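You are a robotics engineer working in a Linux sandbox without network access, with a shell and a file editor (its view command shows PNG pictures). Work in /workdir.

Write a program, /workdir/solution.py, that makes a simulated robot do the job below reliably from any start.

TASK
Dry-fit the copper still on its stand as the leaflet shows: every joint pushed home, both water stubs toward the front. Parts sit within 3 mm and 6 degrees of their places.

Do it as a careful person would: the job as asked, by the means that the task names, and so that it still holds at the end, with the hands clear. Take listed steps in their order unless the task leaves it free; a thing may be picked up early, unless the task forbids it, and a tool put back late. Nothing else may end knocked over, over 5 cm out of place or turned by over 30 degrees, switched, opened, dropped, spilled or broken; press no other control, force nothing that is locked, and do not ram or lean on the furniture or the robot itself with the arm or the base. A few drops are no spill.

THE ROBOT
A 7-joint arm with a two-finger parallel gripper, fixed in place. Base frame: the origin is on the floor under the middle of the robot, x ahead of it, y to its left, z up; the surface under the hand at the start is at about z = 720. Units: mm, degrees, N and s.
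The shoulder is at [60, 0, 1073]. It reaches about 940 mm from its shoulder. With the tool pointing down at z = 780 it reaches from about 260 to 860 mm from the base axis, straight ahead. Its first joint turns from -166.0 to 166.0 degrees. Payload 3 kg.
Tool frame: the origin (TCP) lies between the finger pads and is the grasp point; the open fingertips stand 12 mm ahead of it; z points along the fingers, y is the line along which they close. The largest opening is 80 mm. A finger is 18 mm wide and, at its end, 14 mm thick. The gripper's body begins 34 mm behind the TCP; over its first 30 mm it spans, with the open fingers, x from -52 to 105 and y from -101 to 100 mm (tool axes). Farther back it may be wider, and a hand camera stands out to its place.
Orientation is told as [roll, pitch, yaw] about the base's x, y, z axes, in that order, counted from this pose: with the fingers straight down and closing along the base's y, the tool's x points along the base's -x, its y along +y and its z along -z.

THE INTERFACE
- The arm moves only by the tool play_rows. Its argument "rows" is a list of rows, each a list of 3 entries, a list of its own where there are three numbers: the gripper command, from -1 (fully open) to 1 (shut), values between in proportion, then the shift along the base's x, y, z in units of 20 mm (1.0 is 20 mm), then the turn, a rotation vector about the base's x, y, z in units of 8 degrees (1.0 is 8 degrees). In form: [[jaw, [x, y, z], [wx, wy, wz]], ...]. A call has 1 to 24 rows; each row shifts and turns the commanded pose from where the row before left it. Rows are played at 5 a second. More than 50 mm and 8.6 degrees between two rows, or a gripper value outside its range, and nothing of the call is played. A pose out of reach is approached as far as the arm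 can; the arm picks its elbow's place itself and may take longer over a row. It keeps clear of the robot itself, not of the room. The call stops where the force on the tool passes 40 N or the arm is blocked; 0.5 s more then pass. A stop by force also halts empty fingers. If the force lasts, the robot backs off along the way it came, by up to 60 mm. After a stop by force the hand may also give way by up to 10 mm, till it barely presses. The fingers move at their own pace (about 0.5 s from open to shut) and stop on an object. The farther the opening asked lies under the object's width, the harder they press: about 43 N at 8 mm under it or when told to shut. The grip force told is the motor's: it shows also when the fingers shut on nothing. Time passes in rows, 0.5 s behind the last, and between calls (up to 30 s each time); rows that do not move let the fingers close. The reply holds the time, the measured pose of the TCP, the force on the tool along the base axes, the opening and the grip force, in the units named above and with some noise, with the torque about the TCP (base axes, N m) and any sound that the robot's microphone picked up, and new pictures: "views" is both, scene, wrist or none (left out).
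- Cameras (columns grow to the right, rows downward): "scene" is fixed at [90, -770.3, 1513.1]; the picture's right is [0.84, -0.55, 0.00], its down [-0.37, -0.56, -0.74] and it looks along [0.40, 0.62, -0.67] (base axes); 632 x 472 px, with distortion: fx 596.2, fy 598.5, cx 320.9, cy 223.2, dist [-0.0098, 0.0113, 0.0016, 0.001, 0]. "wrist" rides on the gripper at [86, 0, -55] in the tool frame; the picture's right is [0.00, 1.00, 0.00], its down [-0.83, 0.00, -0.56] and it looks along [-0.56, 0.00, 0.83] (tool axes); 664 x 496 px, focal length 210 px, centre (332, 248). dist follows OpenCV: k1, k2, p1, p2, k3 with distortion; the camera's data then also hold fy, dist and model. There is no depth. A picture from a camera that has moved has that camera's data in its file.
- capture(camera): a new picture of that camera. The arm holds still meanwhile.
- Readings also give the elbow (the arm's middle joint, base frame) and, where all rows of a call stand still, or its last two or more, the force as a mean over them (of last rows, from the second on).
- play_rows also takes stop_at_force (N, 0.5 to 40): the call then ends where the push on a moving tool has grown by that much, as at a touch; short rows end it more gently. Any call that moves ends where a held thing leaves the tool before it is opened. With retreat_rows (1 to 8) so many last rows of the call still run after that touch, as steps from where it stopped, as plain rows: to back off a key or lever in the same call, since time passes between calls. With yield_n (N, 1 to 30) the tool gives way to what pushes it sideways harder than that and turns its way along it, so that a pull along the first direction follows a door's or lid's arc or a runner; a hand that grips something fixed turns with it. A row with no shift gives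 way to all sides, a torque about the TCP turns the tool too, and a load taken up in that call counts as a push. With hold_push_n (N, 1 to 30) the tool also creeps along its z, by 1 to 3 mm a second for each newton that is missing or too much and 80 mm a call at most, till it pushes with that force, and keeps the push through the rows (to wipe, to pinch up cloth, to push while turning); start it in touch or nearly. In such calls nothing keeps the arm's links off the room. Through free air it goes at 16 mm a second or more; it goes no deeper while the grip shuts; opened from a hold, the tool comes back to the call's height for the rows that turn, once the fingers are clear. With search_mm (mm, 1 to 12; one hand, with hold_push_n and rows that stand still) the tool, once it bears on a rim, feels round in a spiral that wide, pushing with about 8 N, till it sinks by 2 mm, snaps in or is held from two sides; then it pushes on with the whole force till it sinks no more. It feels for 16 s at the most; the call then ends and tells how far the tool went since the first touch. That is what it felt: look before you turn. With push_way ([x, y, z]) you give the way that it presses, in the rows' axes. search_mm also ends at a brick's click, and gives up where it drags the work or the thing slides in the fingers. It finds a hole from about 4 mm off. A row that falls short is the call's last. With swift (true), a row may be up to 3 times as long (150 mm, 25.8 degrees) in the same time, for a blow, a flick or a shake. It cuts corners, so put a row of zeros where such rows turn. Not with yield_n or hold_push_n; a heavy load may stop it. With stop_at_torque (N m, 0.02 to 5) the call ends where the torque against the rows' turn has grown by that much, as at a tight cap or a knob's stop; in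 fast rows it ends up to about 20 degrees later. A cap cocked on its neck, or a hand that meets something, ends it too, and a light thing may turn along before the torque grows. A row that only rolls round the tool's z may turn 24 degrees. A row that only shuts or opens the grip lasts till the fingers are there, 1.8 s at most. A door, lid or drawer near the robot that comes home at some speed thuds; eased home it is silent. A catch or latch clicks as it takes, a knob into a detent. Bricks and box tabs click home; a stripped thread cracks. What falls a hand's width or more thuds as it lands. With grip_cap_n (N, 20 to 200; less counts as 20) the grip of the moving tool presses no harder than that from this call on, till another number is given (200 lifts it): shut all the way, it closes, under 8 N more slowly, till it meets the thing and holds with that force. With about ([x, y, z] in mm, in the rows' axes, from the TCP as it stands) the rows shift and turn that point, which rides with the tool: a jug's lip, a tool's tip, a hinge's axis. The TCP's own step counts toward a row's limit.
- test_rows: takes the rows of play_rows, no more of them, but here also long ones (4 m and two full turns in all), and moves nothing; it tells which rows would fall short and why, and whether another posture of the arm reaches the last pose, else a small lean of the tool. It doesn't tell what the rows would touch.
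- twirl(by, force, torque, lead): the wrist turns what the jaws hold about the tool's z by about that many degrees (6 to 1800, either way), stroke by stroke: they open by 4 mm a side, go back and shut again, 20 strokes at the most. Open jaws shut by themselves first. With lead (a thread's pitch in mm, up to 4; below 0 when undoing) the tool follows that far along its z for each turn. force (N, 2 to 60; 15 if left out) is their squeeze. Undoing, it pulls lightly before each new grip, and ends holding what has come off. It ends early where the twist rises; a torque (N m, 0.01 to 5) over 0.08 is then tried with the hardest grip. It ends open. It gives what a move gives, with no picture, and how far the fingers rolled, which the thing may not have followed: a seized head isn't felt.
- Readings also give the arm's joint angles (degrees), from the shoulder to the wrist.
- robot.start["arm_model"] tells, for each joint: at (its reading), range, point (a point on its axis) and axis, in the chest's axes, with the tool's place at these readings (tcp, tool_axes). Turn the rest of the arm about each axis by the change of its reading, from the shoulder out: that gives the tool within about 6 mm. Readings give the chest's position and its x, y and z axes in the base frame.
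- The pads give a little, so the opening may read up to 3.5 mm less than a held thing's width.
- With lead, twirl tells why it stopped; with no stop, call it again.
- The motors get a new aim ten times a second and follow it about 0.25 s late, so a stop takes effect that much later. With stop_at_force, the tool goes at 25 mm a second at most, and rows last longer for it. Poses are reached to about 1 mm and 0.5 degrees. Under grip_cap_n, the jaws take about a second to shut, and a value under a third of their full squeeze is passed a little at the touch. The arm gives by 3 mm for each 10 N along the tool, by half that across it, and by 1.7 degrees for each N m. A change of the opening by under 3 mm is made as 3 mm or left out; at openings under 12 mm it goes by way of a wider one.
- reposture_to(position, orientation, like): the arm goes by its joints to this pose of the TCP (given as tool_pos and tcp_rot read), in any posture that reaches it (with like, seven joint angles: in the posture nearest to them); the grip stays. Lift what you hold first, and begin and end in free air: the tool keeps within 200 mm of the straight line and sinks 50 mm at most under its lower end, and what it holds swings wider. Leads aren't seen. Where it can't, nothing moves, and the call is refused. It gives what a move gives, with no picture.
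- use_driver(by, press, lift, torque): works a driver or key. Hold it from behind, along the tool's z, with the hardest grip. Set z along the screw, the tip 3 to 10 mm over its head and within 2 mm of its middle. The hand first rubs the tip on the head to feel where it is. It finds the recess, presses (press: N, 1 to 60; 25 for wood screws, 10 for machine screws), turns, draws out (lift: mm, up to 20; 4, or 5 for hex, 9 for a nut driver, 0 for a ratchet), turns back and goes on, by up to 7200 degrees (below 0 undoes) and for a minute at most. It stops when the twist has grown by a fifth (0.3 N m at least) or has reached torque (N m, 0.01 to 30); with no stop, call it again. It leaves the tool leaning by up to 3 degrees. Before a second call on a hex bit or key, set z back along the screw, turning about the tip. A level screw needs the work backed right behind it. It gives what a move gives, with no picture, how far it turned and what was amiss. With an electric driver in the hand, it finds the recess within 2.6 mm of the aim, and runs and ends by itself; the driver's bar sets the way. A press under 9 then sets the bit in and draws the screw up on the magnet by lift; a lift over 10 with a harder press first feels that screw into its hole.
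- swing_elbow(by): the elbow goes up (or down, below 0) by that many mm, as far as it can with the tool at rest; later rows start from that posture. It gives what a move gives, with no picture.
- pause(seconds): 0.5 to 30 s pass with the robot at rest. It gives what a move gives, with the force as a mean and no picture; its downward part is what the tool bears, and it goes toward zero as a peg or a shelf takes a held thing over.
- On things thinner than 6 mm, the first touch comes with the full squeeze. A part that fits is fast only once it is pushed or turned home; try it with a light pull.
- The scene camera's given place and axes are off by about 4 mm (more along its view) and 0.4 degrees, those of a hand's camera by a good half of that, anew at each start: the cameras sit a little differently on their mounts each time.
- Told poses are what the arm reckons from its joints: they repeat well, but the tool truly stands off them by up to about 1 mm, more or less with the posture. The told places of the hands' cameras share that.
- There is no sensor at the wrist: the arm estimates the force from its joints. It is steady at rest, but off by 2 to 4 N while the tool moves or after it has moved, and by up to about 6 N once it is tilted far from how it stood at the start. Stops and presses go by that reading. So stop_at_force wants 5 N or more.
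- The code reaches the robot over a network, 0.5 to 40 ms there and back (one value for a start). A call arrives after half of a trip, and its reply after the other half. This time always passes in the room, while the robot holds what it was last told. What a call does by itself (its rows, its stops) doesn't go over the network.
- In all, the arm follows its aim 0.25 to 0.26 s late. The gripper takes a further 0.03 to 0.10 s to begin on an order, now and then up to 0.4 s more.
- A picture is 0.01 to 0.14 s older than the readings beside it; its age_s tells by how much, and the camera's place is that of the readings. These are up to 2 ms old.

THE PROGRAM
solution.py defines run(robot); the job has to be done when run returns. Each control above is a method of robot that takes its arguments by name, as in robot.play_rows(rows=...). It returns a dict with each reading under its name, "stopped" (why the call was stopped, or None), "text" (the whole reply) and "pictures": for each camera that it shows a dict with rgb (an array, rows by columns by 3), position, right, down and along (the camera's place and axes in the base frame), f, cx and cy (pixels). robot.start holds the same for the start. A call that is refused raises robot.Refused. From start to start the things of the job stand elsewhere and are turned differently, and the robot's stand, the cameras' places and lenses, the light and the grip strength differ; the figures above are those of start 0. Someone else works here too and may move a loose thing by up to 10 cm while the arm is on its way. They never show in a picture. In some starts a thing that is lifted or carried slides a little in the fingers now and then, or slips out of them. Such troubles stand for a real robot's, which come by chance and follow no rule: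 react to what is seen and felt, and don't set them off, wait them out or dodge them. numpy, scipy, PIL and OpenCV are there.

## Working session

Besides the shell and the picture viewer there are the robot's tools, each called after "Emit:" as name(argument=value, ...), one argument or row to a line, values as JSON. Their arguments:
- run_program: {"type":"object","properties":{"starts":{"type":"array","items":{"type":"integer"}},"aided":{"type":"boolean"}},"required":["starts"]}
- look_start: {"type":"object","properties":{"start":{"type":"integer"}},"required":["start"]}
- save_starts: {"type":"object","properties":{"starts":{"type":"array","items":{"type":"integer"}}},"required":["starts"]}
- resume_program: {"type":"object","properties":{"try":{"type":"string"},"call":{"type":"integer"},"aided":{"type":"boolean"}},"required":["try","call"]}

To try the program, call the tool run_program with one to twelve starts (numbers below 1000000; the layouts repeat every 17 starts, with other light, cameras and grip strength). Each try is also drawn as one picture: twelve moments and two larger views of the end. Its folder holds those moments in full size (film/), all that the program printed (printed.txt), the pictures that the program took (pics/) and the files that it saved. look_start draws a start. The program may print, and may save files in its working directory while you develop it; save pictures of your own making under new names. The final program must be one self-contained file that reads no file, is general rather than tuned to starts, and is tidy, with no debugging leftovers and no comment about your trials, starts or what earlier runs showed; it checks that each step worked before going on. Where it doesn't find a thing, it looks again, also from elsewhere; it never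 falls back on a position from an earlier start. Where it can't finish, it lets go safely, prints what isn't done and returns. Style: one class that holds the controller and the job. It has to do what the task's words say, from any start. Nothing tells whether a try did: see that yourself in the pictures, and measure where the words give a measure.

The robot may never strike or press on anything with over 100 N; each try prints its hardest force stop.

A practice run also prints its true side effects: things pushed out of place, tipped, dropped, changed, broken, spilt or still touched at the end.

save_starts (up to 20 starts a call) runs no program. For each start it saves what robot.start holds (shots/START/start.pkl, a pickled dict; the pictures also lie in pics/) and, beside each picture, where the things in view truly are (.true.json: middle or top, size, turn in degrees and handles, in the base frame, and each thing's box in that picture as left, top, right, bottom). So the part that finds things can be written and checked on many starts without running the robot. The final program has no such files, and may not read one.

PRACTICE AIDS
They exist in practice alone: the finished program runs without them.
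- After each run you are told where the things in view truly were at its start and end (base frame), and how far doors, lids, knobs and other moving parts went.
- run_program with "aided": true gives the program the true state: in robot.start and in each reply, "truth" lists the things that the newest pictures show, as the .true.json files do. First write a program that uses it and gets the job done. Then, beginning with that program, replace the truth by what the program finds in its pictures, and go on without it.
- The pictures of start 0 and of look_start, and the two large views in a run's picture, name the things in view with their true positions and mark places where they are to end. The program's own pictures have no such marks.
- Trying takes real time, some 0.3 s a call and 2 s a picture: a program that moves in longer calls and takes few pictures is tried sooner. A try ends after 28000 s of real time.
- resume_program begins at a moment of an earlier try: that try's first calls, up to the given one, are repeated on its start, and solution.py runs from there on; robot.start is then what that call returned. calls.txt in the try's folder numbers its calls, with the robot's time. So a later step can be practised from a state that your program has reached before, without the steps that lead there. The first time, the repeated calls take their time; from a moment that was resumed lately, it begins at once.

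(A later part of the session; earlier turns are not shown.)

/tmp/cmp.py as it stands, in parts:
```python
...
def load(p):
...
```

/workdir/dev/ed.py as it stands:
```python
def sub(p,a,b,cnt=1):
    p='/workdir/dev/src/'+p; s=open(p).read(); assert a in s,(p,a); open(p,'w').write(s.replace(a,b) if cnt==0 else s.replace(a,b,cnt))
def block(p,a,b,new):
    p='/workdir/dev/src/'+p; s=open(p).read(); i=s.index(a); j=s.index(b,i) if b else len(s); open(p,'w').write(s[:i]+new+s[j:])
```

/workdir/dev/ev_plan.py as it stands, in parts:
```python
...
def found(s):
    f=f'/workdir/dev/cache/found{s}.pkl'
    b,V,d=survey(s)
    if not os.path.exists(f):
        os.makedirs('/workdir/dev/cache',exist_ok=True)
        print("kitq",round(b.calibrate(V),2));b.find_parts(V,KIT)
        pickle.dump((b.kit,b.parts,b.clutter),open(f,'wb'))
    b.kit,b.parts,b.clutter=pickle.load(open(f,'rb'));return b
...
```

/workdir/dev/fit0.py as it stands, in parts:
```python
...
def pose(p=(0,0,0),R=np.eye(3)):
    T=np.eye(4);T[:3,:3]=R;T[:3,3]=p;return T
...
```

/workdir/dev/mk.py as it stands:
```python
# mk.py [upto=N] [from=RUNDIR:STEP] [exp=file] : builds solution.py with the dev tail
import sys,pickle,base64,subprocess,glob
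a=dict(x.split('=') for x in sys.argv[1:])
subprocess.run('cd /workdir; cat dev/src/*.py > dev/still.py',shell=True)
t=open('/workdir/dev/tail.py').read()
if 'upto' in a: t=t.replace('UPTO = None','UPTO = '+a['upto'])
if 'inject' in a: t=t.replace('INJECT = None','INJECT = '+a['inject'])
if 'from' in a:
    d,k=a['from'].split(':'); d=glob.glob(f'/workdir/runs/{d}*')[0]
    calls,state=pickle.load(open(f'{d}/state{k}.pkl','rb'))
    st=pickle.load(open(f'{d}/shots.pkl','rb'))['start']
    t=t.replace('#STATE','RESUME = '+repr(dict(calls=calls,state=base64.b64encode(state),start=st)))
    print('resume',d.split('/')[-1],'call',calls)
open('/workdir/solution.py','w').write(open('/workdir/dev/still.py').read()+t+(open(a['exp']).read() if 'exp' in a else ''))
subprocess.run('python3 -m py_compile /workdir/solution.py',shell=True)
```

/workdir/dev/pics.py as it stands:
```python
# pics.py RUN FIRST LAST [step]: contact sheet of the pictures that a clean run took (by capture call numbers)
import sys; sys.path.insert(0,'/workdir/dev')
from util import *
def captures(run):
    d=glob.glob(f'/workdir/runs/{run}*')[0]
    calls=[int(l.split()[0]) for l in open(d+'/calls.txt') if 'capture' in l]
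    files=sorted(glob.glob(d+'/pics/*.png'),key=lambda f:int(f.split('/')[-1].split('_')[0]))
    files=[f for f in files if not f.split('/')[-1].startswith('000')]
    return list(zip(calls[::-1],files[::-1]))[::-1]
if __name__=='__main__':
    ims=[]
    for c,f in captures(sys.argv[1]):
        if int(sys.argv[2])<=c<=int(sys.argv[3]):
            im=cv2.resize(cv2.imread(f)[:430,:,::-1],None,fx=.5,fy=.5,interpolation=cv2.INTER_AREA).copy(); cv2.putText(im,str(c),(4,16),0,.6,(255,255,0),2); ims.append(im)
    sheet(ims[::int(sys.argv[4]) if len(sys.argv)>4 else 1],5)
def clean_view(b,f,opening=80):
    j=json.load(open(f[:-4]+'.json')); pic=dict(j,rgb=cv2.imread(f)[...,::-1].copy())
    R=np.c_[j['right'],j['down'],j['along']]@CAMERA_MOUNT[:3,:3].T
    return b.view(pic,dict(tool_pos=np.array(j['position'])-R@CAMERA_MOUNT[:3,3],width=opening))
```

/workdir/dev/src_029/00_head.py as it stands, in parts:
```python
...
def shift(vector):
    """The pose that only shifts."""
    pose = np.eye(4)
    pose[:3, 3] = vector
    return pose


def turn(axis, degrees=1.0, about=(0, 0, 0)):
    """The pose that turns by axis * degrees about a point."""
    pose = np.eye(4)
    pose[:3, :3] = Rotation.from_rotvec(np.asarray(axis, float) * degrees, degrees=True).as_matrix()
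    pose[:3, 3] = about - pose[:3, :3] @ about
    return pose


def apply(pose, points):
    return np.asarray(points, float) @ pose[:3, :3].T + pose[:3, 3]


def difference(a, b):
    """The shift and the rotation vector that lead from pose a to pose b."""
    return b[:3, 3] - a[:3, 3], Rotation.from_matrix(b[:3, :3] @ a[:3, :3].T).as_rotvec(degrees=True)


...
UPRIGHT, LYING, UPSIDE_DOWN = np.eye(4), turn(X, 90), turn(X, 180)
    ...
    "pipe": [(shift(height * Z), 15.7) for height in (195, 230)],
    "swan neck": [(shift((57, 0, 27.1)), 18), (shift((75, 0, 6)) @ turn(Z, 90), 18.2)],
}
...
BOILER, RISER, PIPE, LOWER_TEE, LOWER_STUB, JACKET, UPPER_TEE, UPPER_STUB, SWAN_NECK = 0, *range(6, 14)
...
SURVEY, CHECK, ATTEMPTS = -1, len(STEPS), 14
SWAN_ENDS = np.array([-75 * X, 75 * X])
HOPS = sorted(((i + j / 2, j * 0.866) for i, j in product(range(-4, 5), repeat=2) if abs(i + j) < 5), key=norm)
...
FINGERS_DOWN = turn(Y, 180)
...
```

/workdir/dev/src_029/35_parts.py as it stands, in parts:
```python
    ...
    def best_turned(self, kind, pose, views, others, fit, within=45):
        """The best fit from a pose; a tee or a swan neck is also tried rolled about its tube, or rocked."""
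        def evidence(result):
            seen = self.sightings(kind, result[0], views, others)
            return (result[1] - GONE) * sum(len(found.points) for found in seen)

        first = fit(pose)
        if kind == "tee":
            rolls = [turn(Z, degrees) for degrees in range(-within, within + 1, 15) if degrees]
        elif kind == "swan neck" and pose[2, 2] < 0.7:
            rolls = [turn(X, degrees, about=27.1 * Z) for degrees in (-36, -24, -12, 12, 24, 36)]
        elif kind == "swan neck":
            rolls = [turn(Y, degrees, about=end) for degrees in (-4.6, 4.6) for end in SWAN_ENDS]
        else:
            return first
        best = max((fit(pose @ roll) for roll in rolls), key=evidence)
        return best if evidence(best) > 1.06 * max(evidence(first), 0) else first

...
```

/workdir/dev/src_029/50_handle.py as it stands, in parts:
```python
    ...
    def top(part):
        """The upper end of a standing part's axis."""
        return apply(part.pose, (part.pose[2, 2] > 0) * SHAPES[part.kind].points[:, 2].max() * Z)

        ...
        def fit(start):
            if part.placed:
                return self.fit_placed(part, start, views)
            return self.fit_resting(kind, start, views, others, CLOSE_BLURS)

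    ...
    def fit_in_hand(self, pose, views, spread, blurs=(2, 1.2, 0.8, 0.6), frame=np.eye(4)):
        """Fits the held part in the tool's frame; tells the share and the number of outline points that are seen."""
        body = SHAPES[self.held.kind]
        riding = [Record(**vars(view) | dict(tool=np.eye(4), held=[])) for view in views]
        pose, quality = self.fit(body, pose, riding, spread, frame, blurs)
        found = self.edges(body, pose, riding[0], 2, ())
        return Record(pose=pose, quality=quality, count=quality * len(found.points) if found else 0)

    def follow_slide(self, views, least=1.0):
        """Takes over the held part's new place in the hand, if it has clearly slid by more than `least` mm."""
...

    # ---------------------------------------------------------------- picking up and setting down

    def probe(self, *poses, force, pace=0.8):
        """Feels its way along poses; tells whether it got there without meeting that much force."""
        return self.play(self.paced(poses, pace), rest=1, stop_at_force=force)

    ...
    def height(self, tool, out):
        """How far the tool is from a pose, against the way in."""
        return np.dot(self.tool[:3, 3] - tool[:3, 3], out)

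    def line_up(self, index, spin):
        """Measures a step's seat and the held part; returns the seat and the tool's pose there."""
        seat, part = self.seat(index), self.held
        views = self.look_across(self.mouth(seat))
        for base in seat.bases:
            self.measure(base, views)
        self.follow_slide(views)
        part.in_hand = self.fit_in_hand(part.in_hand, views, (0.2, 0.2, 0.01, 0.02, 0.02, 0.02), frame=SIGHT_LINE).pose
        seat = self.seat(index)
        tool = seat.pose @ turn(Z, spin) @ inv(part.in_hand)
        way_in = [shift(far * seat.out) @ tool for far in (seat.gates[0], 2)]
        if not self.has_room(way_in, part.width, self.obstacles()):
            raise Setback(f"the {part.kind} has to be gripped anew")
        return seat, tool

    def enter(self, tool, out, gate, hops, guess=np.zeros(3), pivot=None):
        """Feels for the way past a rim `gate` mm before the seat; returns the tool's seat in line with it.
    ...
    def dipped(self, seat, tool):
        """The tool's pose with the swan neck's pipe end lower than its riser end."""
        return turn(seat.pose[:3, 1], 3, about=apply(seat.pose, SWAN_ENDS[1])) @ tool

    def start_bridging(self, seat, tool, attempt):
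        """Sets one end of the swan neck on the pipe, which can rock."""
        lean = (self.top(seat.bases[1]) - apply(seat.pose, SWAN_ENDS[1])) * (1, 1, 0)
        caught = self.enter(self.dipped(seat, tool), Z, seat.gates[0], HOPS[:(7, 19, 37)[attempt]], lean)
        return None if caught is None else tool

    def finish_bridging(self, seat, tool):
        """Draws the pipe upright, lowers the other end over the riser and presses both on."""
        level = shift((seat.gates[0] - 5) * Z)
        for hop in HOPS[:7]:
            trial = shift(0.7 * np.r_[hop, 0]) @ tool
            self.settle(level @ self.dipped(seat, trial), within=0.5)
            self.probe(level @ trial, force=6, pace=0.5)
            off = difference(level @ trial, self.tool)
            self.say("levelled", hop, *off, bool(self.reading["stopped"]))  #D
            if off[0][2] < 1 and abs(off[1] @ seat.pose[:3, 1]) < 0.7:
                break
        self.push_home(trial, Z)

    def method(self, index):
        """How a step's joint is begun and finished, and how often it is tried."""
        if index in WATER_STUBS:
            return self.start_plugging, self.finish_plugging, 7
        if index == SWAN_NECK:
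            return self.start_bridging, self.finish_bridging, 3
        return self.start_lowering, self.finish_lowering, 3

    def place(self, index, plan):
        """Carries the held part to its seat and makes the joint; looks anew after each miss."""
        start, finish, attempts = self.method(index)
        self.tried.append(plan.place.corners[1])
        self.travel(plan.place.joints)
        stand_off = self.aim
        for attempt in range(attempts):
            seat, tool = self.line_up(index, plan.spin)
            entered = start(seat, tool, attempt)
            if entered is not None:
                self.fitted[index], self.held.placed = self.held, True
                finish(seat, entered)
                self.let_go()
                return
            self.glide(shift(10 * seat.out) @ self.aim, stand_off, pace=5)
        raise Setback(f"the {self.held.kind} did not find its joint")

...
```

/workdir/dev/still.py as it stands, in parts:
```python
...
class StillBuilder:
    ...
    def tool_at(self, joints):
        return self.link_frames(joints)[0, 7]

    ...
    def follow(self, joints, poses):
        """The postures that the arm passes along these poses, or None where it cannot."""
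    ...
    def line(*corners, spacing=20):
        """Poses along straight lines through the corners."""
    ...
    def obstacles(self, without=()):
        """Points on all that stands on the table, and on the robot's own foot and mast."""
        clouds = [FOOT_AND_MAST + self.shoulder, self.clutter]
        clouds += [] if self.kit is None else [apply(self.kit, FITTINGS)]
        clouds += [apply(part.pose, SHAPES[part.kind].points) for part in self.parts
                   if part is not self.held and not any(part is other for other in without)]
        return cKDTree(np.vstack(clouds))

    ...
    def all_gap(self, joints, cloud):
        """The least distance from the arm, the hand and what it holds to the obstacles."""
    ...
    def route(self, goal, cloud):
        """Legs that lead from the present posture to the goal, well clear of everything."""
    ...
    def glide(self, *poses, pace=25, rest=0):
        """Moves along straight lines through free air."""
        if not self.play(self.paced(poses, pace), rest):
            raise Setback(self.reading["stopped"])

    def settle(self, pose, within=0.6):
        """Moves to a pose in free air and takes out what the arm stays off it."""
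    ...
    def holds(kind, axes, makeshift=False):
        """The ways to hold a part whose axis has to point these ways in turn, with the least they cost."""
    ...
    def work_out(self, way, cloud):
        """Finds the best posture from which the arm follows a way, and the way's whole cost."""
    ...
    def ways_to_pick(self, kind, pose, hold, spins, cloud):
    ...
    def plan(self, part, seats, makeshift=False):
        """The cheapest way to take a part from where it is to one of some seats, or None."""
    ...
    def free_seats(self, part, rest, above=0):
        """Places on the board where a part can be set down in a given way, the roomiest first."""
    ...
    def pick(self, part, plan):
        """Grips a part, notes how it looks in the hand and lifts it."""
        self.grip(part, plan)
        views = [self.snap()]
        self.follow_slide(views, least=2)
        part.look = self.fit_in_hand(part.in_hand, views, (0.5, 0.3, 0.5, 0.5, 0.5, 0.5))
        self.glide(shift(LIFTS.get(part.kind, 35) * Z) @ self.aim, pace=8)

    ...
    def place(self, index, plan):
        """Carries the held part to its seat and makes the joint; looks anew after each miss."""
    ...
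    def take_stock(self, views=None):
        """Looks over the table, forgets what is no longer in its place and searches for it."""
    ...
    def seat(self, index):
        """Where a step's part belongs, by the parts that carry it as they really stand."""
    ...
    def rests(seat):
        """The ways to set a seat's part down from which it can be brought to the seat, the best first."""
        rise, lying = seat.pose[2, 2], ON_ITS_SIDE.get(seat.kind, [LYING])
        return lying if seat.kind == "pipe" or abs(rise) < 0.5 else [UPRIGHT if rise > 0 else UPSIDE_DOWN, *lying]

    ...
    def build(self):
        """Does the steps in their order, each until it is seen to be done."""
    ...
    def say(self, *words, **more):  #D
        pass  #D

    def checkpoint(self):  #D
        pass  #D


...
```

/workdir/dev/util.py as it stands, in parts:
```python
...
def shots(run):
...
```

```bash
cd /workdir; cat dev/ed.py; python3 - <<'EOF'
import sys; sys.path.insert(0,'dev')
from ed import *
sub('00_head.py','''SWAN_ENDS = np.array([-75 * X, 75 * X])''','''SWAN_ENDS, SWAN_TUBE = np.array([-75 * X, 75 * X]), 27.1 * Z''')
sub('35_parts.py','about=27.1 * Z','about=SWAN_TUBE')
sub('50_handle.py','''    # ---------------------------------------------------------------- picking up and setting down
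''','''    def follow_roll(self, views, suspected):
        """Takes over how far the held swan neck has rolled about its tube; a slight roll counts only if suspected."""
        part, tube = self.held, self.held.look.pose @ shift(SWAN_TUBE)
        kept = self.fit_in_hand(part.look.pose, views, (0.4, 0.2, 0.4, 0.01, 0.1, 0.1), frame=tube)
        starts = [kept.pose @ turn(X, side * degrees, SWAN_TUBE)
                  for side, degrees in product((-1, 1), (1, 6, 14, 24, 36, 50, 65, 80, 95))]
        best = max((self.fit_in_hand(start, views, (0.2, 0.1, 0.2, 5, 0.05, 0.05), frame=tube) for start in starts),
                   key=lambda fit: fit.count)
        roll = difference(np.eye(4), inv(kept.pose) @ best.pose)[1][0]
        self.say("roll", roll, best.count / max(1, kept.count))  #D
        if best.count > (1.04 if suspected else 1.12) * kept.count and abs(roll) > (2 if suspected else 5):
            part.in_hand, part.look = part.in_hand @ turn(X, roll, SWAN_TUBE), best
            self.say("ROLLED")  #D

    # ---------------------------------------------------------------- picking up and setting down
''')
sub('50_handle.py','''    def line_up(self, index, spin):''','''    def line_up(self, index, spin, attempt):''')
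sub('50_handle.py','''        self.follow_slide(views)
        part.in_hand = self''','''        self.follow_slide(views)
        if index == SWAN_NECK:
            self.follow_roll(views, suspected=attempt > 0)
        part.in_hand = self''')
sub('50_handle.py','self.line_up(index, plan.spin)','self.line_up(index, plan.spin, attempt)')
block('50_handle.py','    def start_bridging(','    def method(','''    def start_bridging(self, seat, tool, attempt):
        """Sets one end of the swan neck on the pipe, draws the pipe upright and lowers the other end over the riser.

        A swan neck that misses a rim rolls away in the fingers, so it counts as on only if it bears a push.
        """
        lean = (self.top(seat.bases[1]) - apply(seat.pose, SWAN_ENDS[1])) * (1, 1, 0)
        if self.enter(self.dipped(seat, tool), Z, seat.gates[0], HOPS[:(7, 7, 19, 19)[attempt]], lean) is None:
            return None
        level = shift((seat.gates[0] - 5) * Z)
        for hop in HOPS[:7 if attempt else 1]:
            trial = shift(0.7 * np.r_[hop, 0]) @ tool
            self.settle(level @ self.dipped(seat, trial), within=0.5)
            self.probe(level @ trial, force=6, pace=0.5)
            off = difference(level @ trial, self.tool)
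            self.say("levelled", hop, *off, bool(self.reading["stopped"]))  #D
            if off[0][2] < 1.4 and abs(off[1] @ seat.pose[:3, 1]) < 0.7:
                self.probe(shift(-8 * Z) @ trial, force=10, pace=1)
                self.say("bears", self.height(trial, Z), bool(self.reading["stopped"]))  #D
                if self.height(trial, Z) > -4:
                    return trial
                break
        self.probe(shift((seat.gates[0] + 3) * Z) @ trial, force=15, pace=2)
        return None

''')
sub('50_handle.py','return self.start_bridging, self.finish_bridging, 3','return self.start_bridging, self.finish_lowering, 4')
EOF
grep -n "ATTEMPTS" dev/src/*
```

```text
def sub(p,a,b,cnt=1):
    p='/workdir/dev/src/'+p; s=open(p).read(); assert a in s,(p,a); open(p,'w').write(s.replace(a,b) if cnt==0 else s.replace(a,b,cnt))
def block(p,a,b,new):
    p='/workdir/dev/src/'+p; s=open(p).read(); i=s.index(a); j=s.index(b,i) if b else len(s); open(p,'w').write(s[:i]+new+s[j:])
dev/src/00_head.py:243:SURVEY, CHECK, ATTEMPTS = -1, len(STEPS), 14
dev/src/60_job.py:259:        while (index := self.next_step()) is not None and self.tries[index] < ATTEMPTS:
```

```bash
cd /workdir; sed -i 's/SURVEY, CHECK, ATTEMPTS = -1, len(STEPS), 14/SURVEY, CHECK, ATTEMPTS = -1, len(STEPS), 30/' dev/src/00_head.py; cat > dev/exp/swan2.py <<'EOF'


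def experiment(b):
    swan = [p for p in b.parts if p.kind == "swan neck"][0]
    b.aim, b.opening = b.tool, 0
    swan.in_hand = inv(shift((0, 0, 27.1)) @ FINGERS_DOWN)
    swan.width, swan.opening = 15.0, 37.6
    b.held = swan
    swan.look = Record(pose=swan.in_hand, quality=0.66)
    seat = b.seat(13)
    b.glide(shift(28 * Z) @ seat.pose @ inv(swan.in_hand))
    bring = b.bring
    def once(index):
        b.bring = bring
        b.place(13, Record(place=Record(corners=[b.tool] * 3, joints=b.joints), spin=0))
    b.bring = once
    b.build()
EOF
python3 dev/mk.py from=030_start211:13 exp=dev/exp/swan2.py upto=14
```

```text
resume 030_start211 call 738
```

Emit:
resume_program(
  try="029_start211",
  call=747,
  aided=true,
)

```text
start 211: the program ran to its end; ended at 1292 s after 35 calls; force stops 0; side effects: none; picture: runs/038_start211/film.png
truly, at the start (base frame, mm): riveted copper boiler middle [238.0, 792.0, 772.0], turned 79.0 degrees; vapour cone middle [109.0, 654.0, 760.0], turned -32.0 degrees; still collar middle [385.0, 626.0, 745.0], turned -45.0 degrees; still cap middle [318.0, 559.0, 745.0], turned -45.0 degrees; column tube middle [638.0, 522.0, 740.0], turned -45.0 degrees; column reducer middle [255.0, 495.0, 766.0], turned -45.0 degrees; copper stub middle [717.0, 163.0, 755.0], turned -79.0 degrees; long condenser pipe middle [753.0, 272.0, 869.0], turned -45.0 degrees; jacket tee middle [638.0, 267.0, 761.0], turned -45.0 degrees; water jacket middle [806.0, 219.0, 792.0], turned -45.0 degrees; jacket tee middle [761.0, 202.0, 761.0], turned 45.0 degrees; copper stub middle [590.0, 187.0, 748.0], turned -45.0 degrees; copper stub middle [640.0, 138.0, 748.0], turned -45.0 degrees; swan neck middle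 [431.0, 233.0, 749.0], turned 135.0 degrees; still kit board middle [467.0, 403.0, 751.0], turned -45.0 degrees; still stand middle [491.0, 428.0, 772.0], turned -45.0 degrees
truly, at the end (base frame, mm): riveted copper boiler middle [453.0, 466.0, 784.0], turned -45.0 degrees; vapour cone middle [452.0, 467.0, 848.0], turned 76.0 degrees; still collar middle [452.0, 467.0, 878.0], turned 15.0 degrees; still cap middle [452.0, 467.0, 893.0], turned 90.0 degrees; column tube middle [452.0, 467.0, 932.0], turned 165.0 degrees; column reducer middle [452.0, 466.0, 978.0], turned 74.0 degrees; copper stub middle [451.0, 466.0, 1023.0], turned -76.0 degrees; long condenser pipe middle [558.0, 361.0, 909.0], turned 115.0 degrees; jacket tee middle [554.0, 356.0, 841.0], turned -135.0 degrees; water jacket middle [559.0, 361.0, 911.0], turned -15.0 degrees; jacket tee middle [554.0, 356.0, 981.0], turned -135.0 degrees; copper stub middle [532.0, 334.0, 840.0], turned -46.0 degrees; copper stub middle [532.0, 334.0, 979.0], turned -33.0 degrees; swan neck middle [504.0, 413.0, 1050.0], turned 135.0 degrees; still stand middle [491.0, 428.0, 772.0], turned -45.0 degrees; still kit board middle [467.0, 403.0, 751.0], turned -45.0 degrees
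fitted 14 t 1292.4 real 76 pics 6
```

```bash
cd /workdir; cat runs/038*/log.txt | grep -v TRUTH | cut -c1-200
```

```text
[0 1242s 0r v0] grain 1.27 F [ 0. -2. -1.]
[744 1249s 7r v2] measure stub 0.61 [-0.47 -0.54 -0.34] [-0.01 -0.01 -0.  ] | est-true [ 0.19 -0.1  -0.95] yaw -80.0/165 tilt 0/0.3 F [2. 0. 0.]
[744 1249s 7r v2] measure pipe 0.51 [-0.    0.   -0.27] [ 0.22 -0.05 -0.  ] | est-true [ 0.59 -0.04 -0.81] yaw 118.0/-45 tilt 0/0.2 F [2. 0. 0.]
[744 1249s 7r v2] held swan neck 0.66 0.43 F [2. 0. 0.]
[744 1249s 7r v2] SLID 0.66 [-1.08  0.12 -2.58] [-0.02  0.1   0.03] F [2. 0. 0.]
[744 1249s 8r v2] roll -5.88 1.04 F [2. 0. 0.]
[746 1254s 12r v2] enter 13 [ 0.21 -1.26  0.  ] 8.59 [ 0.07 -0.15] F [ 2. -0.  2.]
[748 1257s 21r v2] levelled [0. 0.] [1.65 0.43 2.04] [ 0.6  -0.43  0.53] False F [8. 2. 2.]
[755 1266s 33r v4] measure stub 0.44 [-0.24 -0.29 -0.68] [ 0.01 -0.01  0.  ] | est-true [-0.05  0.61 -1.63] yaw -76.0/165 tilt 0/0.3 F [0. 1. 0.]
[755 1266s 33r v4] measure pipe 0.50 [ 0.  -0.   0.3] [-0.06 -0.25  0.  ] | est-true [-0.02  0.11 -0.51] yaw 116.0/-45 tilt 0/0.3 F [0. 1. 0.]
[755 1266s 33r v4] held swan neck 0.66 0.51 F [0. 1. 0.]
[755 1266s 34r v4] roll -45.48 1.24 F [0. 1. 0.]
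[755 1266s 34r v4] ROLLED F [0. 1. 0.]
[760 1274s 42r v4] enter 13 [-1.03 -0.92  0.  ] 8.24 [-0.1   0.48] F [3. 1. 1.]
[764 1280s 54r v4] levelled [0. 0.] [-0.59 -0.23  0.18] [ 0.03 -0.18  0.2 ] False F [ 3.  2. -1.]
[765 1282s 62r v4] bears 0.88 True F [3. 1. 1.]
[766 1284s 68r v4] push 12 0.88 True F [4. 1. 2.]
[773 1292s 76r v6] inspect swan neck [0.63 0.62 0.21 0.57] [-0.15  0.14  0.63] [ 0.39 -0.29  0.04] | est-true [0.85 0.65 0.05] yaw 135.0/-45 tilt 0/0.5 F [ 4. -1.  0.]
[773 1292s 76r v6] === checkpoint 14 F [ 4. -1.  0.]
```

```bash
cd /workdir; cat dev/ev_drop.py; python3 dev/pics.py 029_start211 770 900 3; grep -c . runs/029_start211/calls.txt; awk 'NR>775 && NR<1100{ if ($2-p>12) print $1, $2-p, $4; p=$2}' runs/029_start211/calls.txt | head -30
```

```text
# ev_drop.py N STEPS... : plan coverage for parts lying at random places
import sys; sys.path.insert(0,'/workdir/dev')
from util import *
runs=['025_start144','025_start148','025_start142','025_start146','025_start143','025_start150']
class Fake(StillBuilder):
    def pick(self,part,plan): part.pose=plan.pose; part.in_hand=inv(plan.pick.corners[1])@plan.pose; part.width=plan.hold.width; part.opening=plan.hold.opening; self.held=part; self.reading=dict(self.reading,**{'joint angles':plan.pick.joints,'width':part.width}); self.trail.append(f'pick{plan.cost:.0f}')
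    def place(self,index,plan): self.trail.append('place'); self.ok=True
    def twist(self,part,deg): part.pose=part.pose@turn(Z,deg); self.trail.append('twist')
    def travel(self,j): self.reading=dict(self.reading,**{'joint angles':j})
    def snap(self): pass
    def take_stock(self): pass
    def follow_slide(self,*a,**k): pass
    def settle(self,p,**k): self.at=shift(-25*Z)@p
    def probe(self,*a,**k): return True
    def let_go(self): self.held.pose=self.at@self.held.in_hand; self.held=None; self.trail.append('down')
    def shove(self,part):
        w=self.plan_shove(part)
        if not w: raise Setback('no shove')
        part.pose=shift(w.corners[2][:3,3]-w.corners[1][:3,3])@part.pose; self.trail.append('shove')
B={}
for r in runs:
    d=pickle.load(open(f'/workdir/runs/{r}/shots.pkl','rb')); s=d['shots'][20]; s['pic']['rgb']=cv2.imdecode(s['pic']['rgb'],1)
    B[r]=dict(s['reading'],pictures=dict(wrist=s['pic']),**d['start'])
for k in map(int,sys.argv[2:]):
    rng=np.random.default_rng(k); kind=STEPS[k].kind; res=[]; t0=time.time()
    for n in range(int(sys.argv[1])):
        r=runs[n%len(runs)]; b=Fake(Record(start=B[r],Refused=RuntimeError)); vars(b).update(pickle.loads(pickle.load(open(f'/workdir/runs/{r}/state{k}.pkl','rb'))[1])); b.clutter=np.float64(b.clutter)
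        part=b.choose(b.seat(k)); cloud=b.obstacles(without=[part]); home=apply(inv(b.kit),part.pose[:3,3]); goal=apply(inv(b.kit),b.seat(k).pose[:3,3])
        rests=[x for x,_ in RESTS[kind] if not 1<angle(x[:3,2],Z)<45]; rests=rests[(kind in('pipe','jacket','stub','swan neck')):]
        while True:
            rest=rests[rng.integers(len(rests))]; pose=turn(Z,rng.uniform(0,360))@rest; P=apply(pose,SHAPES[kind].points)
            at=home+(goal-home)*rng.uniform()+rng.normal(0,60,3); pose=shift([at[0]-P[:,0].mean(),at[1]-P[:,1].mean(),-P[:,2].min()])@pose
            P=apply(pose,SHAPES[kind].points); pose=shift(b.support(P).max()*Z)@pose; P=apply(b.kit@pose,SHAPES[kind].points)
            if cloud.query(P)[0].min()>3 and -230<at[1]<200 and norm(apply(b.kit,at)[:2]-apply(b.kit,BOILER_AT)[:2])>60*(k>0): break
        part.pose=b.kit@pose; b.trail=[]; b.ok=False; t1=time.time()
        try:
            for _ in range(4):
                b.tries[k]+=1
                if not b.ok: b.bring(k)
        except Setback as e: b.trail.append(str(e)[:14])
        res.append((b.ok,len(b.trail)))
        if not b.ok or len(b.trail)>5 or time.time()-t1>30: print('  ',STEPS[k].name,r[-3:],at[:2].round(),'tilt',round(angle(pose[:3,2],Z)),'yaw',round(bearing(pose[:3,2])),b.trail,round(time.time()-t1),flush=True)
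    print(STEPS[k].name,'ok',sum(x for x,_ in res),'of',len(res),'direct',sum(x and l<=3 for x,l in res),'time',round(time.time()-t0),flush=True)
1074
776 1281 play_rows
837 30.9 play_rows
867 13.6 play_rows
878 31.2 play_rows
925 30.7 play_rows
976 30.7 play_rows
1024 30.8 play_rows
1071 16.5 play_rows
```

View /tmp/a.png

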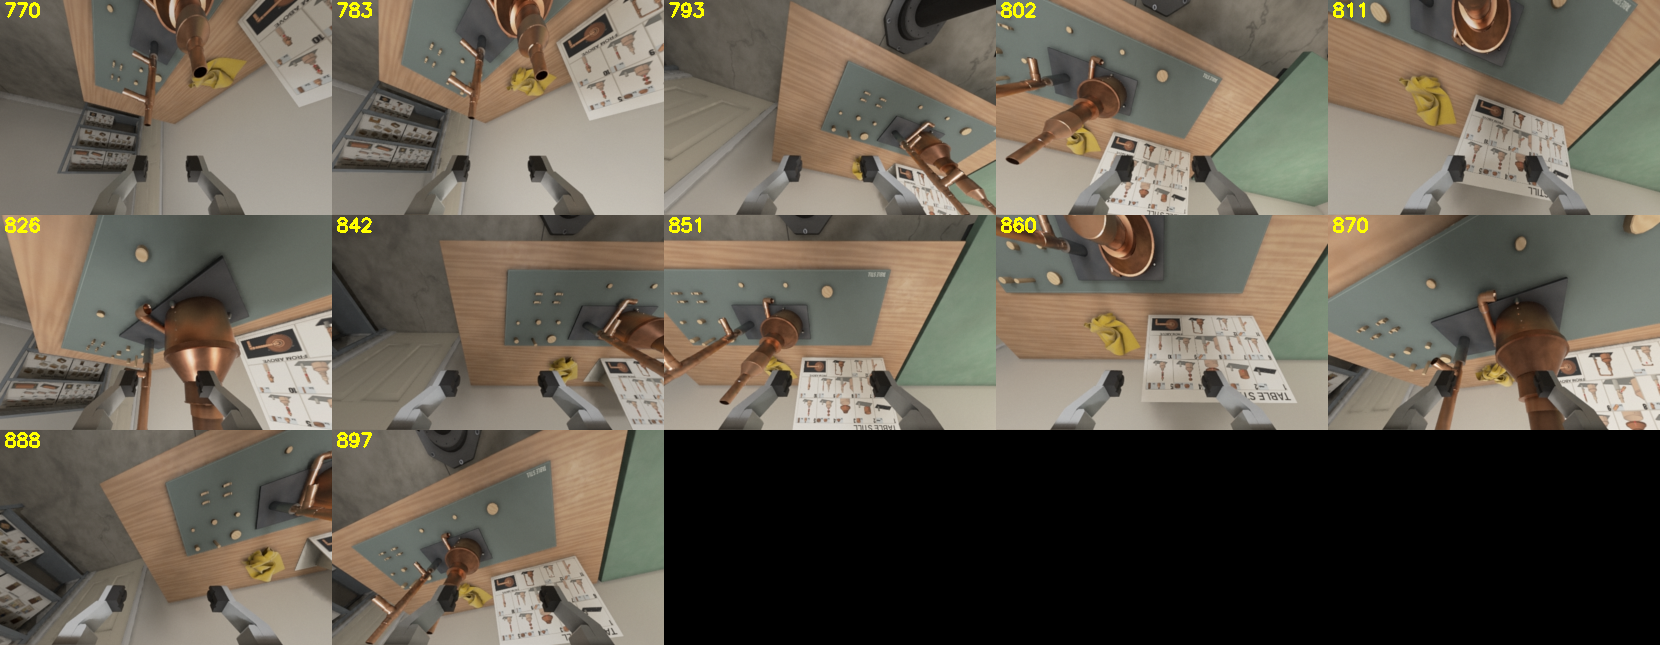

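```bash
cd /workdir; cat > dev/exp/swan3.py <<'EOF'


def experiment(b):
    global ATTEMPTS
    ATTEMPTS = 12
    b.tries[13] = 0
    swan = [p for p in b.parts if p.kind == "swan neck"][0]
    b.aim, b.opening = b.tool, b.reading["width"]
    swan.doubted = b.upset = True
    b.take_stock()
    b.checkpoint()
    b.build()
EOF
python3 dev/mk.py from=030_start211:13 exp=dev/exp/swan3.py upto=14
```

```text
resume 030_start211 call 738
```

Emit:
resume_program(
  try="029_start211",
  call=777,
  aided=true,
)

```text
start 211: the program ran to its end; ended at 1911 s after 334 calls; force stops 0; side effects: none; picture: runs/039_start211/film.png
truly, at the start (base frame, mm): riveted copper boiler middle [238.0, 792.0, 772.0], turned 79.0 degrees; vapour cone middle [109.0, 654.0, 760.0], turned -32.0 degrees; still collar middle [385.0, 626.0, 745.0], turned -45.0 degrees; still cap middle [318.0, 559.0, 745.0], turned -45.0 degrees; column tube middle [638.0, 522.0, 740.0], turned -45.0 degrees; column reducer middle [255.0, 495.0, 766.0], turned -45.0 degrees; copper stub middle [717.0, 163.0, 755.0], turned -79.0 degrees; long condenser pipe middle [753.0, 272.0, 869.0], turned -45.0 degrees; jacket tee middle [638.0, 267.0, 761.0], turned -45.0 degrees; water jacket middle [806.0, 219.0, 792.0], turned -45.0 degrees; jacket tee middle [761.0, 202.0, 761.0], turned 45.0 degrees; copper stub middle [590.0, 187.0, 748.0], turned -45.0 degrees; copper stub middle [640.0, 138.0, 748.0], turned -45.0 degrees; swan neck middle [431.0, 233.0, 749.0], turned 135.0 degrees; still kit board middle [467.0, 403.0, 751.0], turned -45.0 degrees; still stand middle [491.0, 428.0, 772.0], turned -45.0 degrees
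truly, at the end (base frame, mm): riveted copper boiler middle [453.0, 467.0, 784.0], turned -45.0 degrees; vapour cone middle [453.0, 467.0, 848.0], turned 76.0 degrees; still collar middle [452.0, 467.0, 878.0], turned 15.0 degrees; still cap middle [452.0, 467.0, 893.0], turned 90.0 degrees; column tube middle [452.0, 467.0, 932.0], turned 166.0 degrees; column reducer middle [452.0, 467.0, 978.0], turned 75.0 degrees; copper stub middle [452.0, 467.0, 1023.0], turned -75.0 degrees; long condenser pipe middle [558.0, 360.0, 909.0], turned 118.0 degrees; jacket tee middle [554.0, 356.0, 841.0], turned -135.0 degrees; water jacket middle [559.0, 360.0, 911.0], turned -15.0 degrees; jacket tee middle [554.0, 355.0, 981.0], turned -135.0 degrees; copper stub middle [532.0, 334.0, 839.0], turned -46.0 degrees; copper stub middle [531.0, 332.0, 979.0], turned -34.0 degrees; swan neck middle [479.0, 412.0, 752.0], turned -141.0 degrees
Not done: swan neck 
fitted 13 t 1910.5 real 1217 pics 85
```

```bash
cd /workdir; cat runs/039*/log.txt | grep -v TRUTH | cut -c1-200
```

```text
[0 1281s 0r v0] grain 1.25 F [ 1.  1. -1.]
[766 1310s 23r v9] kit again 0.69 [-0.09  0.14 -0.22] [-0.01  0.01 -0.01] F [ 1.  0. -1.]
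[766 1310s 30r v9] stock: gone ['swan neck'] found [('swan neck', 1.23)] F [ 1.  0. -1.]
[778 1330s 58r v12] found swan neck 1.32 [467.85 425.55 754.27] [ 0.62 -0.76 -0.18] | est-true [ 0.08 -0.19 -0.99] yaw -141.0/39 tilt 100/100.4 F [ 3. -1.  0.]
[778 1330s 58r v12] missing [] F [ 3. -1.  0.]
[778 1330s 58r v12] === checkpoint 13 F [ 3. -1.  0.]
[778 1330s 165r v12] SETBACK  no way to get at the swan neck F [ 3. -1.  0.]
[814 1399s 204r v21] kit again 0.67 [-0.46  0.06 -0.2 ] [0.01 0.02 0.02] F [ 3. -1.  1.]
[814 1399s 211r v21] stock: gone ['swan neck'] found [('swan neck', 1.27)] F [ 3. -1.  1.]
[826 1420s 239r v24] found swan neck 1.28 [467.33 425.54 753.53] [ 0.63 -0.76 -0.17] | est-true [-0.35 -0.18 -1.52] yaw -141.0/40 tilt 100/99.7 F [ 4. -0.  1.]
[826 1420s 239r v24] missing [] F [ 4. -0.  1.]
[826 1420s 239r v24] === checkpoint 13 F [ 4. -0.  1.]
[826 1420s 337r v24] SETBACK  no way to get at the swan neck F [ 4. -0.  1.]
[858 1484s 378r v33] kit again 0.68 [ 0.16  0.12 -0.26] [-0.02 -0.01 -0.  ] F [ 3.  1. -3.]
[858 1484s 386r v33] stock: gone ['swan neck'] found [('swan neck', 1.28)] F [ 3.  1. -3.]
[876 1518s 422r v36] found swan neck 1.31 [468.18 425.32 754.58] [ 0.62 -0.76 -0.2 ] | est-true [ 0.3  -0.41 -1.11] yaw -141.0/39 tilt 100/101.8 F [1. 2. 1.]
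[876 1518s 422r v36] missing [] F [1. 2. 1.]
[876 1518s 422r v36] === checkpoint 13 F [1. 2. 1.]
[876 1518s 529r v36] SETBACK  no way to get at the swan neck F [1. 2. 1.]
[906 1580s 569r v45] kit again 0.69 [-0.17  0.17 -0.27] [-0.01  0.01 -0.  ] F [2. 2. 0.]
[906 1580s 569r v45] is_gone? stub 0.34 4 F [2. 2. 0.]
[906 1580s 577r v45] stock: gone ['swan neck'] found [('swan neck', 1.25)] F [2. 2. 0.]
[917 1603s 590r v47] STRAYED reposture [ 50.  11.  -7. 152.  21. -11. -27.] [ 58.  12. -20. 153.  -7. -10.  -3.] F [ 4. -1.  1.]
[924 1610s 609r v48] found swan neck 1.28 [466.95 426.03 753.04] [ 0.62 -0.75 -0.21] | est-true [-0.8   0.45 -2.81] yaw -141.0/40 tilt 100/102.3 F [4. 1. 4.]
[924 1610s 609r v48] missing [] F [4. 1. 4.]
[924 1610s 609r v48] === checkpoint 13 F [4. 1. 4.]
[924 1610s 714r v48] SETBACK  no way to get at the swan neck F [4. 1. 4.]
[956 1672s 762r v57] kit again 0.68 [-0.52  0.02 -0.25] [0.01 0.02 0.  ] F [ 2. -0.  1.]
[956 1672s 770r v57] stock: gone ['swan neck'] found [('swan neck', 1.27)] F [ 2. -0.  1.]
[970 1696s 804r v60] found swan neck 1.29 [467.46 425.37 753.38] [ 0.62 -0.76 -0.17] | est-true [-0.26 -0.41 -1.63] yaw -141.0/39 tilt 100/99.6 F [2. 0. 2.]
[970 1696s 804r v60] missing [] F [2. 0. 2.]
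[970 1696s 804r v60] === checkpoint 13 F [2. 0. 2.]
[970 1696s 913r v60] SETBACK  no way to get at the swan neck F [2. 0. 2.]
[1002 1758s 954r v69] kit again 0.68 [ 0.06  0.12 -0.23] [-0.03 -0.02 -0.01] F [2. 0. 0.]
[1002 1758s 962r v69] stock: gone ['swan neck'] found [('swan neck', 1.28)] F [2. 0. 0.]
[1020 1793s 997r v72] found swan neck 1.36 [468.14 425.13 754.62] [ 0.61 -0.76 -0.2 ] | est-true [ 0.23 -0.65 -0.99] yaw -141.0/39 tilt 100/101.5 F [ 2.  1. -0.]
[1020 1793s 997r v72] missing [] F [ 2.  1. -0.]
[1020 1793s 997r v72] === checkpoint 13 F [ 2.  1. -0.]
[1020 1793s 1112r v72] SETBACK  no way to get at the swan neck F [ 2.  1. -0.]
[1050 1856s 1153r v81] kit again 0.69 [-0.14  0.04 -0.24] [-0.01  0.    0.02] F [ 4. -2.  0.]
[1050 1856s 1161r v81] stock: gone ['swan neck'] found [('swan neck', 1.27)] F [ 4. -2.  0.]
[1061 1880s 1180r v83] STRAYED reposture [ 51.  11.  -8. 152.  20. -11. -26.] [ 57.  11. -21. 153.  -9. -10.  -2.] F [ 3. -1.  1.]
[1068 1887s 1204r v84] found swan neck 1.27 [467.02 425.95 753.13] [ 0.62 -0.75 -0.21] | est-true [-0.76  0.34 -2.7 ] yaw -141.0/40 tilt 100/102.3 F [ 2. -1.  3.]
[1068 1887s 1204r v84] missing [] F [ 2. -1.  3.]
[1068 1887s 1204r v84] === checkpoint 13 F [ 2. -1.  3.]
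```

```bash
cd /workdir; python3 - <<'EOF'
import sys; sys.path.insert(0,'dev')
from ed import *
sub('00_head.py','''    "swan neck": [(shift((57, 0, 27.1)), 18), (shift((75, 0, 6)) @ turn(Z, 90), 18.2)],''',
'''    "swan neck": [(shift((57, 0, 27.1)), 18), (shift((75, 0, 6)) @ turn(Z, 90), 18.2), (shift((69, 0, 18)) @ LYING, 36)],''')
EOF
python3 dev/mk.py; cat > /tmp/e2.py <<'EOF'
import sys; sys.path.insert(0,'/workdir/dev')
from util import *
import cProfile,pstats
b,at,S=shots('039'); at(12)
vars(b).update(pickle.loads(pickle.load(open('/workdir/runs/039_start211/state13.pkl','rb'))[1])); b.clutter=np.float64(b.clutter)
swan=[p for p in b.parts if p.kind=='swan neck'][0]
print((inv(b.kit)@swan.pose).round(2))
cloud=b.obstacles(without=[swan])
t=time.time(); n=0; found=[]
for hold in b.holds('swan neck',[swan.pose[:3,2]],True):
    n+=1
    for spin,w in b.ways_to_pick('swan neck',swan.pose,hold,(0,180),cloud).items():
        c0=w.cost; b.work_out(w,cloud); found.append((w.cost,c0,hold.cost,hold.width,hold.opening,apply(inv(b.kit),w.corners[1][:3,3]).round(),(inv(b.kit)@w.corners[1])[:3,2].round(2)))
print(n,time.time()-t)
for f in sorted(found,key=lambda f:f[0]+f[2])[:14]: print(f)
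t=time.time()
pr=cProfile.Profile(); pr.enable()
seat=b.seat(13)
for rest in [*b.rests(seat),inv(b.kit)@swan.pose]:
    p=b.plan(swan,b.free_seats(swan,rest)[:12:5],makeshift=True); print(p and (p.cost,p.hold.width),time.time()-t)
    if p: break
pr.disable(); pstats.Stats(pr).sort_stats('cumtime').print_stats(14)
if p:
    swan.in_hand=inv(p.pick.corners[1])@swan.pose; swan.width=p.hold.width; b.held=swan
    j=b.follow(p.pick.joints,b.line(*p.pick.corners))[-1]; b.reading=dict(b.reading,**{'joint angles':j,'width':swan.width})
    print('gap',b.all_gap(j,b.obstacles()))
    t=time.time()
    try: print([apply(inv(b.kit),b.tool_at(l[-1])[:3,3]) for l in b.route(p.place.joints,b.obstacles())])
    except Setback as e: print(e)
    print(time.time()-t)
EOF
python3 /tmp/e2.py 2>&1 | cut -c1-200
```

```text
[[  0.09   0.21   0.97 -16.19]
 [  1.     0.    -0.09 -18.5 ]
 [ -0.02   0.98  -0.21  21.81]
 [  0.     0.     0.     1.  ]]
11638 41.91943430900574
(np.float64(1.0212867689705911), np.float64(0.30228266415119776), 2.75, 36, 58, array([ -4., -94.,  28.]), array([-0.14,  0.5 , -0.86]))
(np.float64(1.5552673122369336), np.float64(0.8334496554096394), 2.55, 36, 58, array([ -4., -93.,  26.]), array([-0.14,  0.5 , -0.86]))
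(np.float64(2.76776771597488), np.float64(2.2145404158923663), 2.75, 36, 58, array([ -3., -91.,  29.]), array([-0.18,  0.26, -0.95]))
(np.float64(0.8752261427384638), np.float64(0.15622203791907038), 7.75, 36, 44, array([ -4., -94.,  28.]), array([-0.14,  0.5 , -0.86]))
(np.float64(1.1129460197373293), np.float64(0.39112836291003505), 7.55, 36, 44, array([ -4., -93.,  26.]), array([-0.14,  0.5 , -0.86]))
(np.float64(2.76776771597488), np.float64(2.2145404158923663), 7.75, 36, 44, array([ -3., -91.,  29.]), array([-0.18,  0.26, -0.95]))
(np.float64(10.276917351674173), np.float64(9.548487655910307), 7.15, 36, 44, array([ -4., -91.,  23.]), array([-0.14,  0.5 , -0.86]))
(inf, np.float64(7.304276121311139), 2.55, 36, 58, array([ -4., -95.,  25.]), array([-0.09,  0.7 , -0.71]))
(inf, np.float64(2.389012351073837), 7.55, 36, 44, array([ -4., -95.,  25.]), array([-0.09,  0.7 , -0.71]))
(inf, np.float64(2.101814677868857), 2.75, 36, 58, array([ -4., -96.,  27.]), array([-0.09,  0.7 , -0.71]))
(inf, np.float64(1.695960570770575), 7.75, 36, 44, array([ -4., -96.,  27.]), array([-0.09,  0.7 , -0.71]))
None 36.029006481170654
None 85.51624846458435
(np.float64(11.828969860359503), 36) 131.6050260066986
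         14060872 function calls in 131.593 seconds

   Ordered by: cumulative time
   List reduced from 183 to 14 due to restriction <14>

   ncalls  tottime  percall  cumtime  percall filename:lineno(function)
        3    0.162    0.054  131.263   43.754 /workdir/dev/still.py:1325(plan)
    32680    0.765    0.000  129.261    0.004 /workdir/dev/still.py:1292(ways_to_pick)
    65550    0.513    0.000  126.236    0.002 /workdir/dev/still.py:1258(way)
    45777   12.831    0.000  121.923    0.003 /workdir/dev/still.py:422(gap)
    43376    0.102    0.000  121.441    0.003 /workdir/dev/still.py:1248(crowding)
    90505   27.578    0.000   97.606    0.001 /workdir/dev/still.py:411(box_distance)
   549015   67.797    0.000   67.797    0.000 {method 'reduce' of 'numpy.ufunc' objects}
   141471    0.086    0.000   44.807    0.000 {method 'max' of 'numpy.ndarray' objects}
   139722    8.600    0.000    8.638    0.000 /workdir/dev/still.py:37(apply)
   227654    0.131    0.000    5.845    0.000 {method 'min' of 'numpy.ndarray' objects}
    79914    0.514    0.000    4.662    0.000 /workdir/dev/still.py:56(angle)


gap 0.8998919087867954
no clear way for the arm
1.4579455852508545
```

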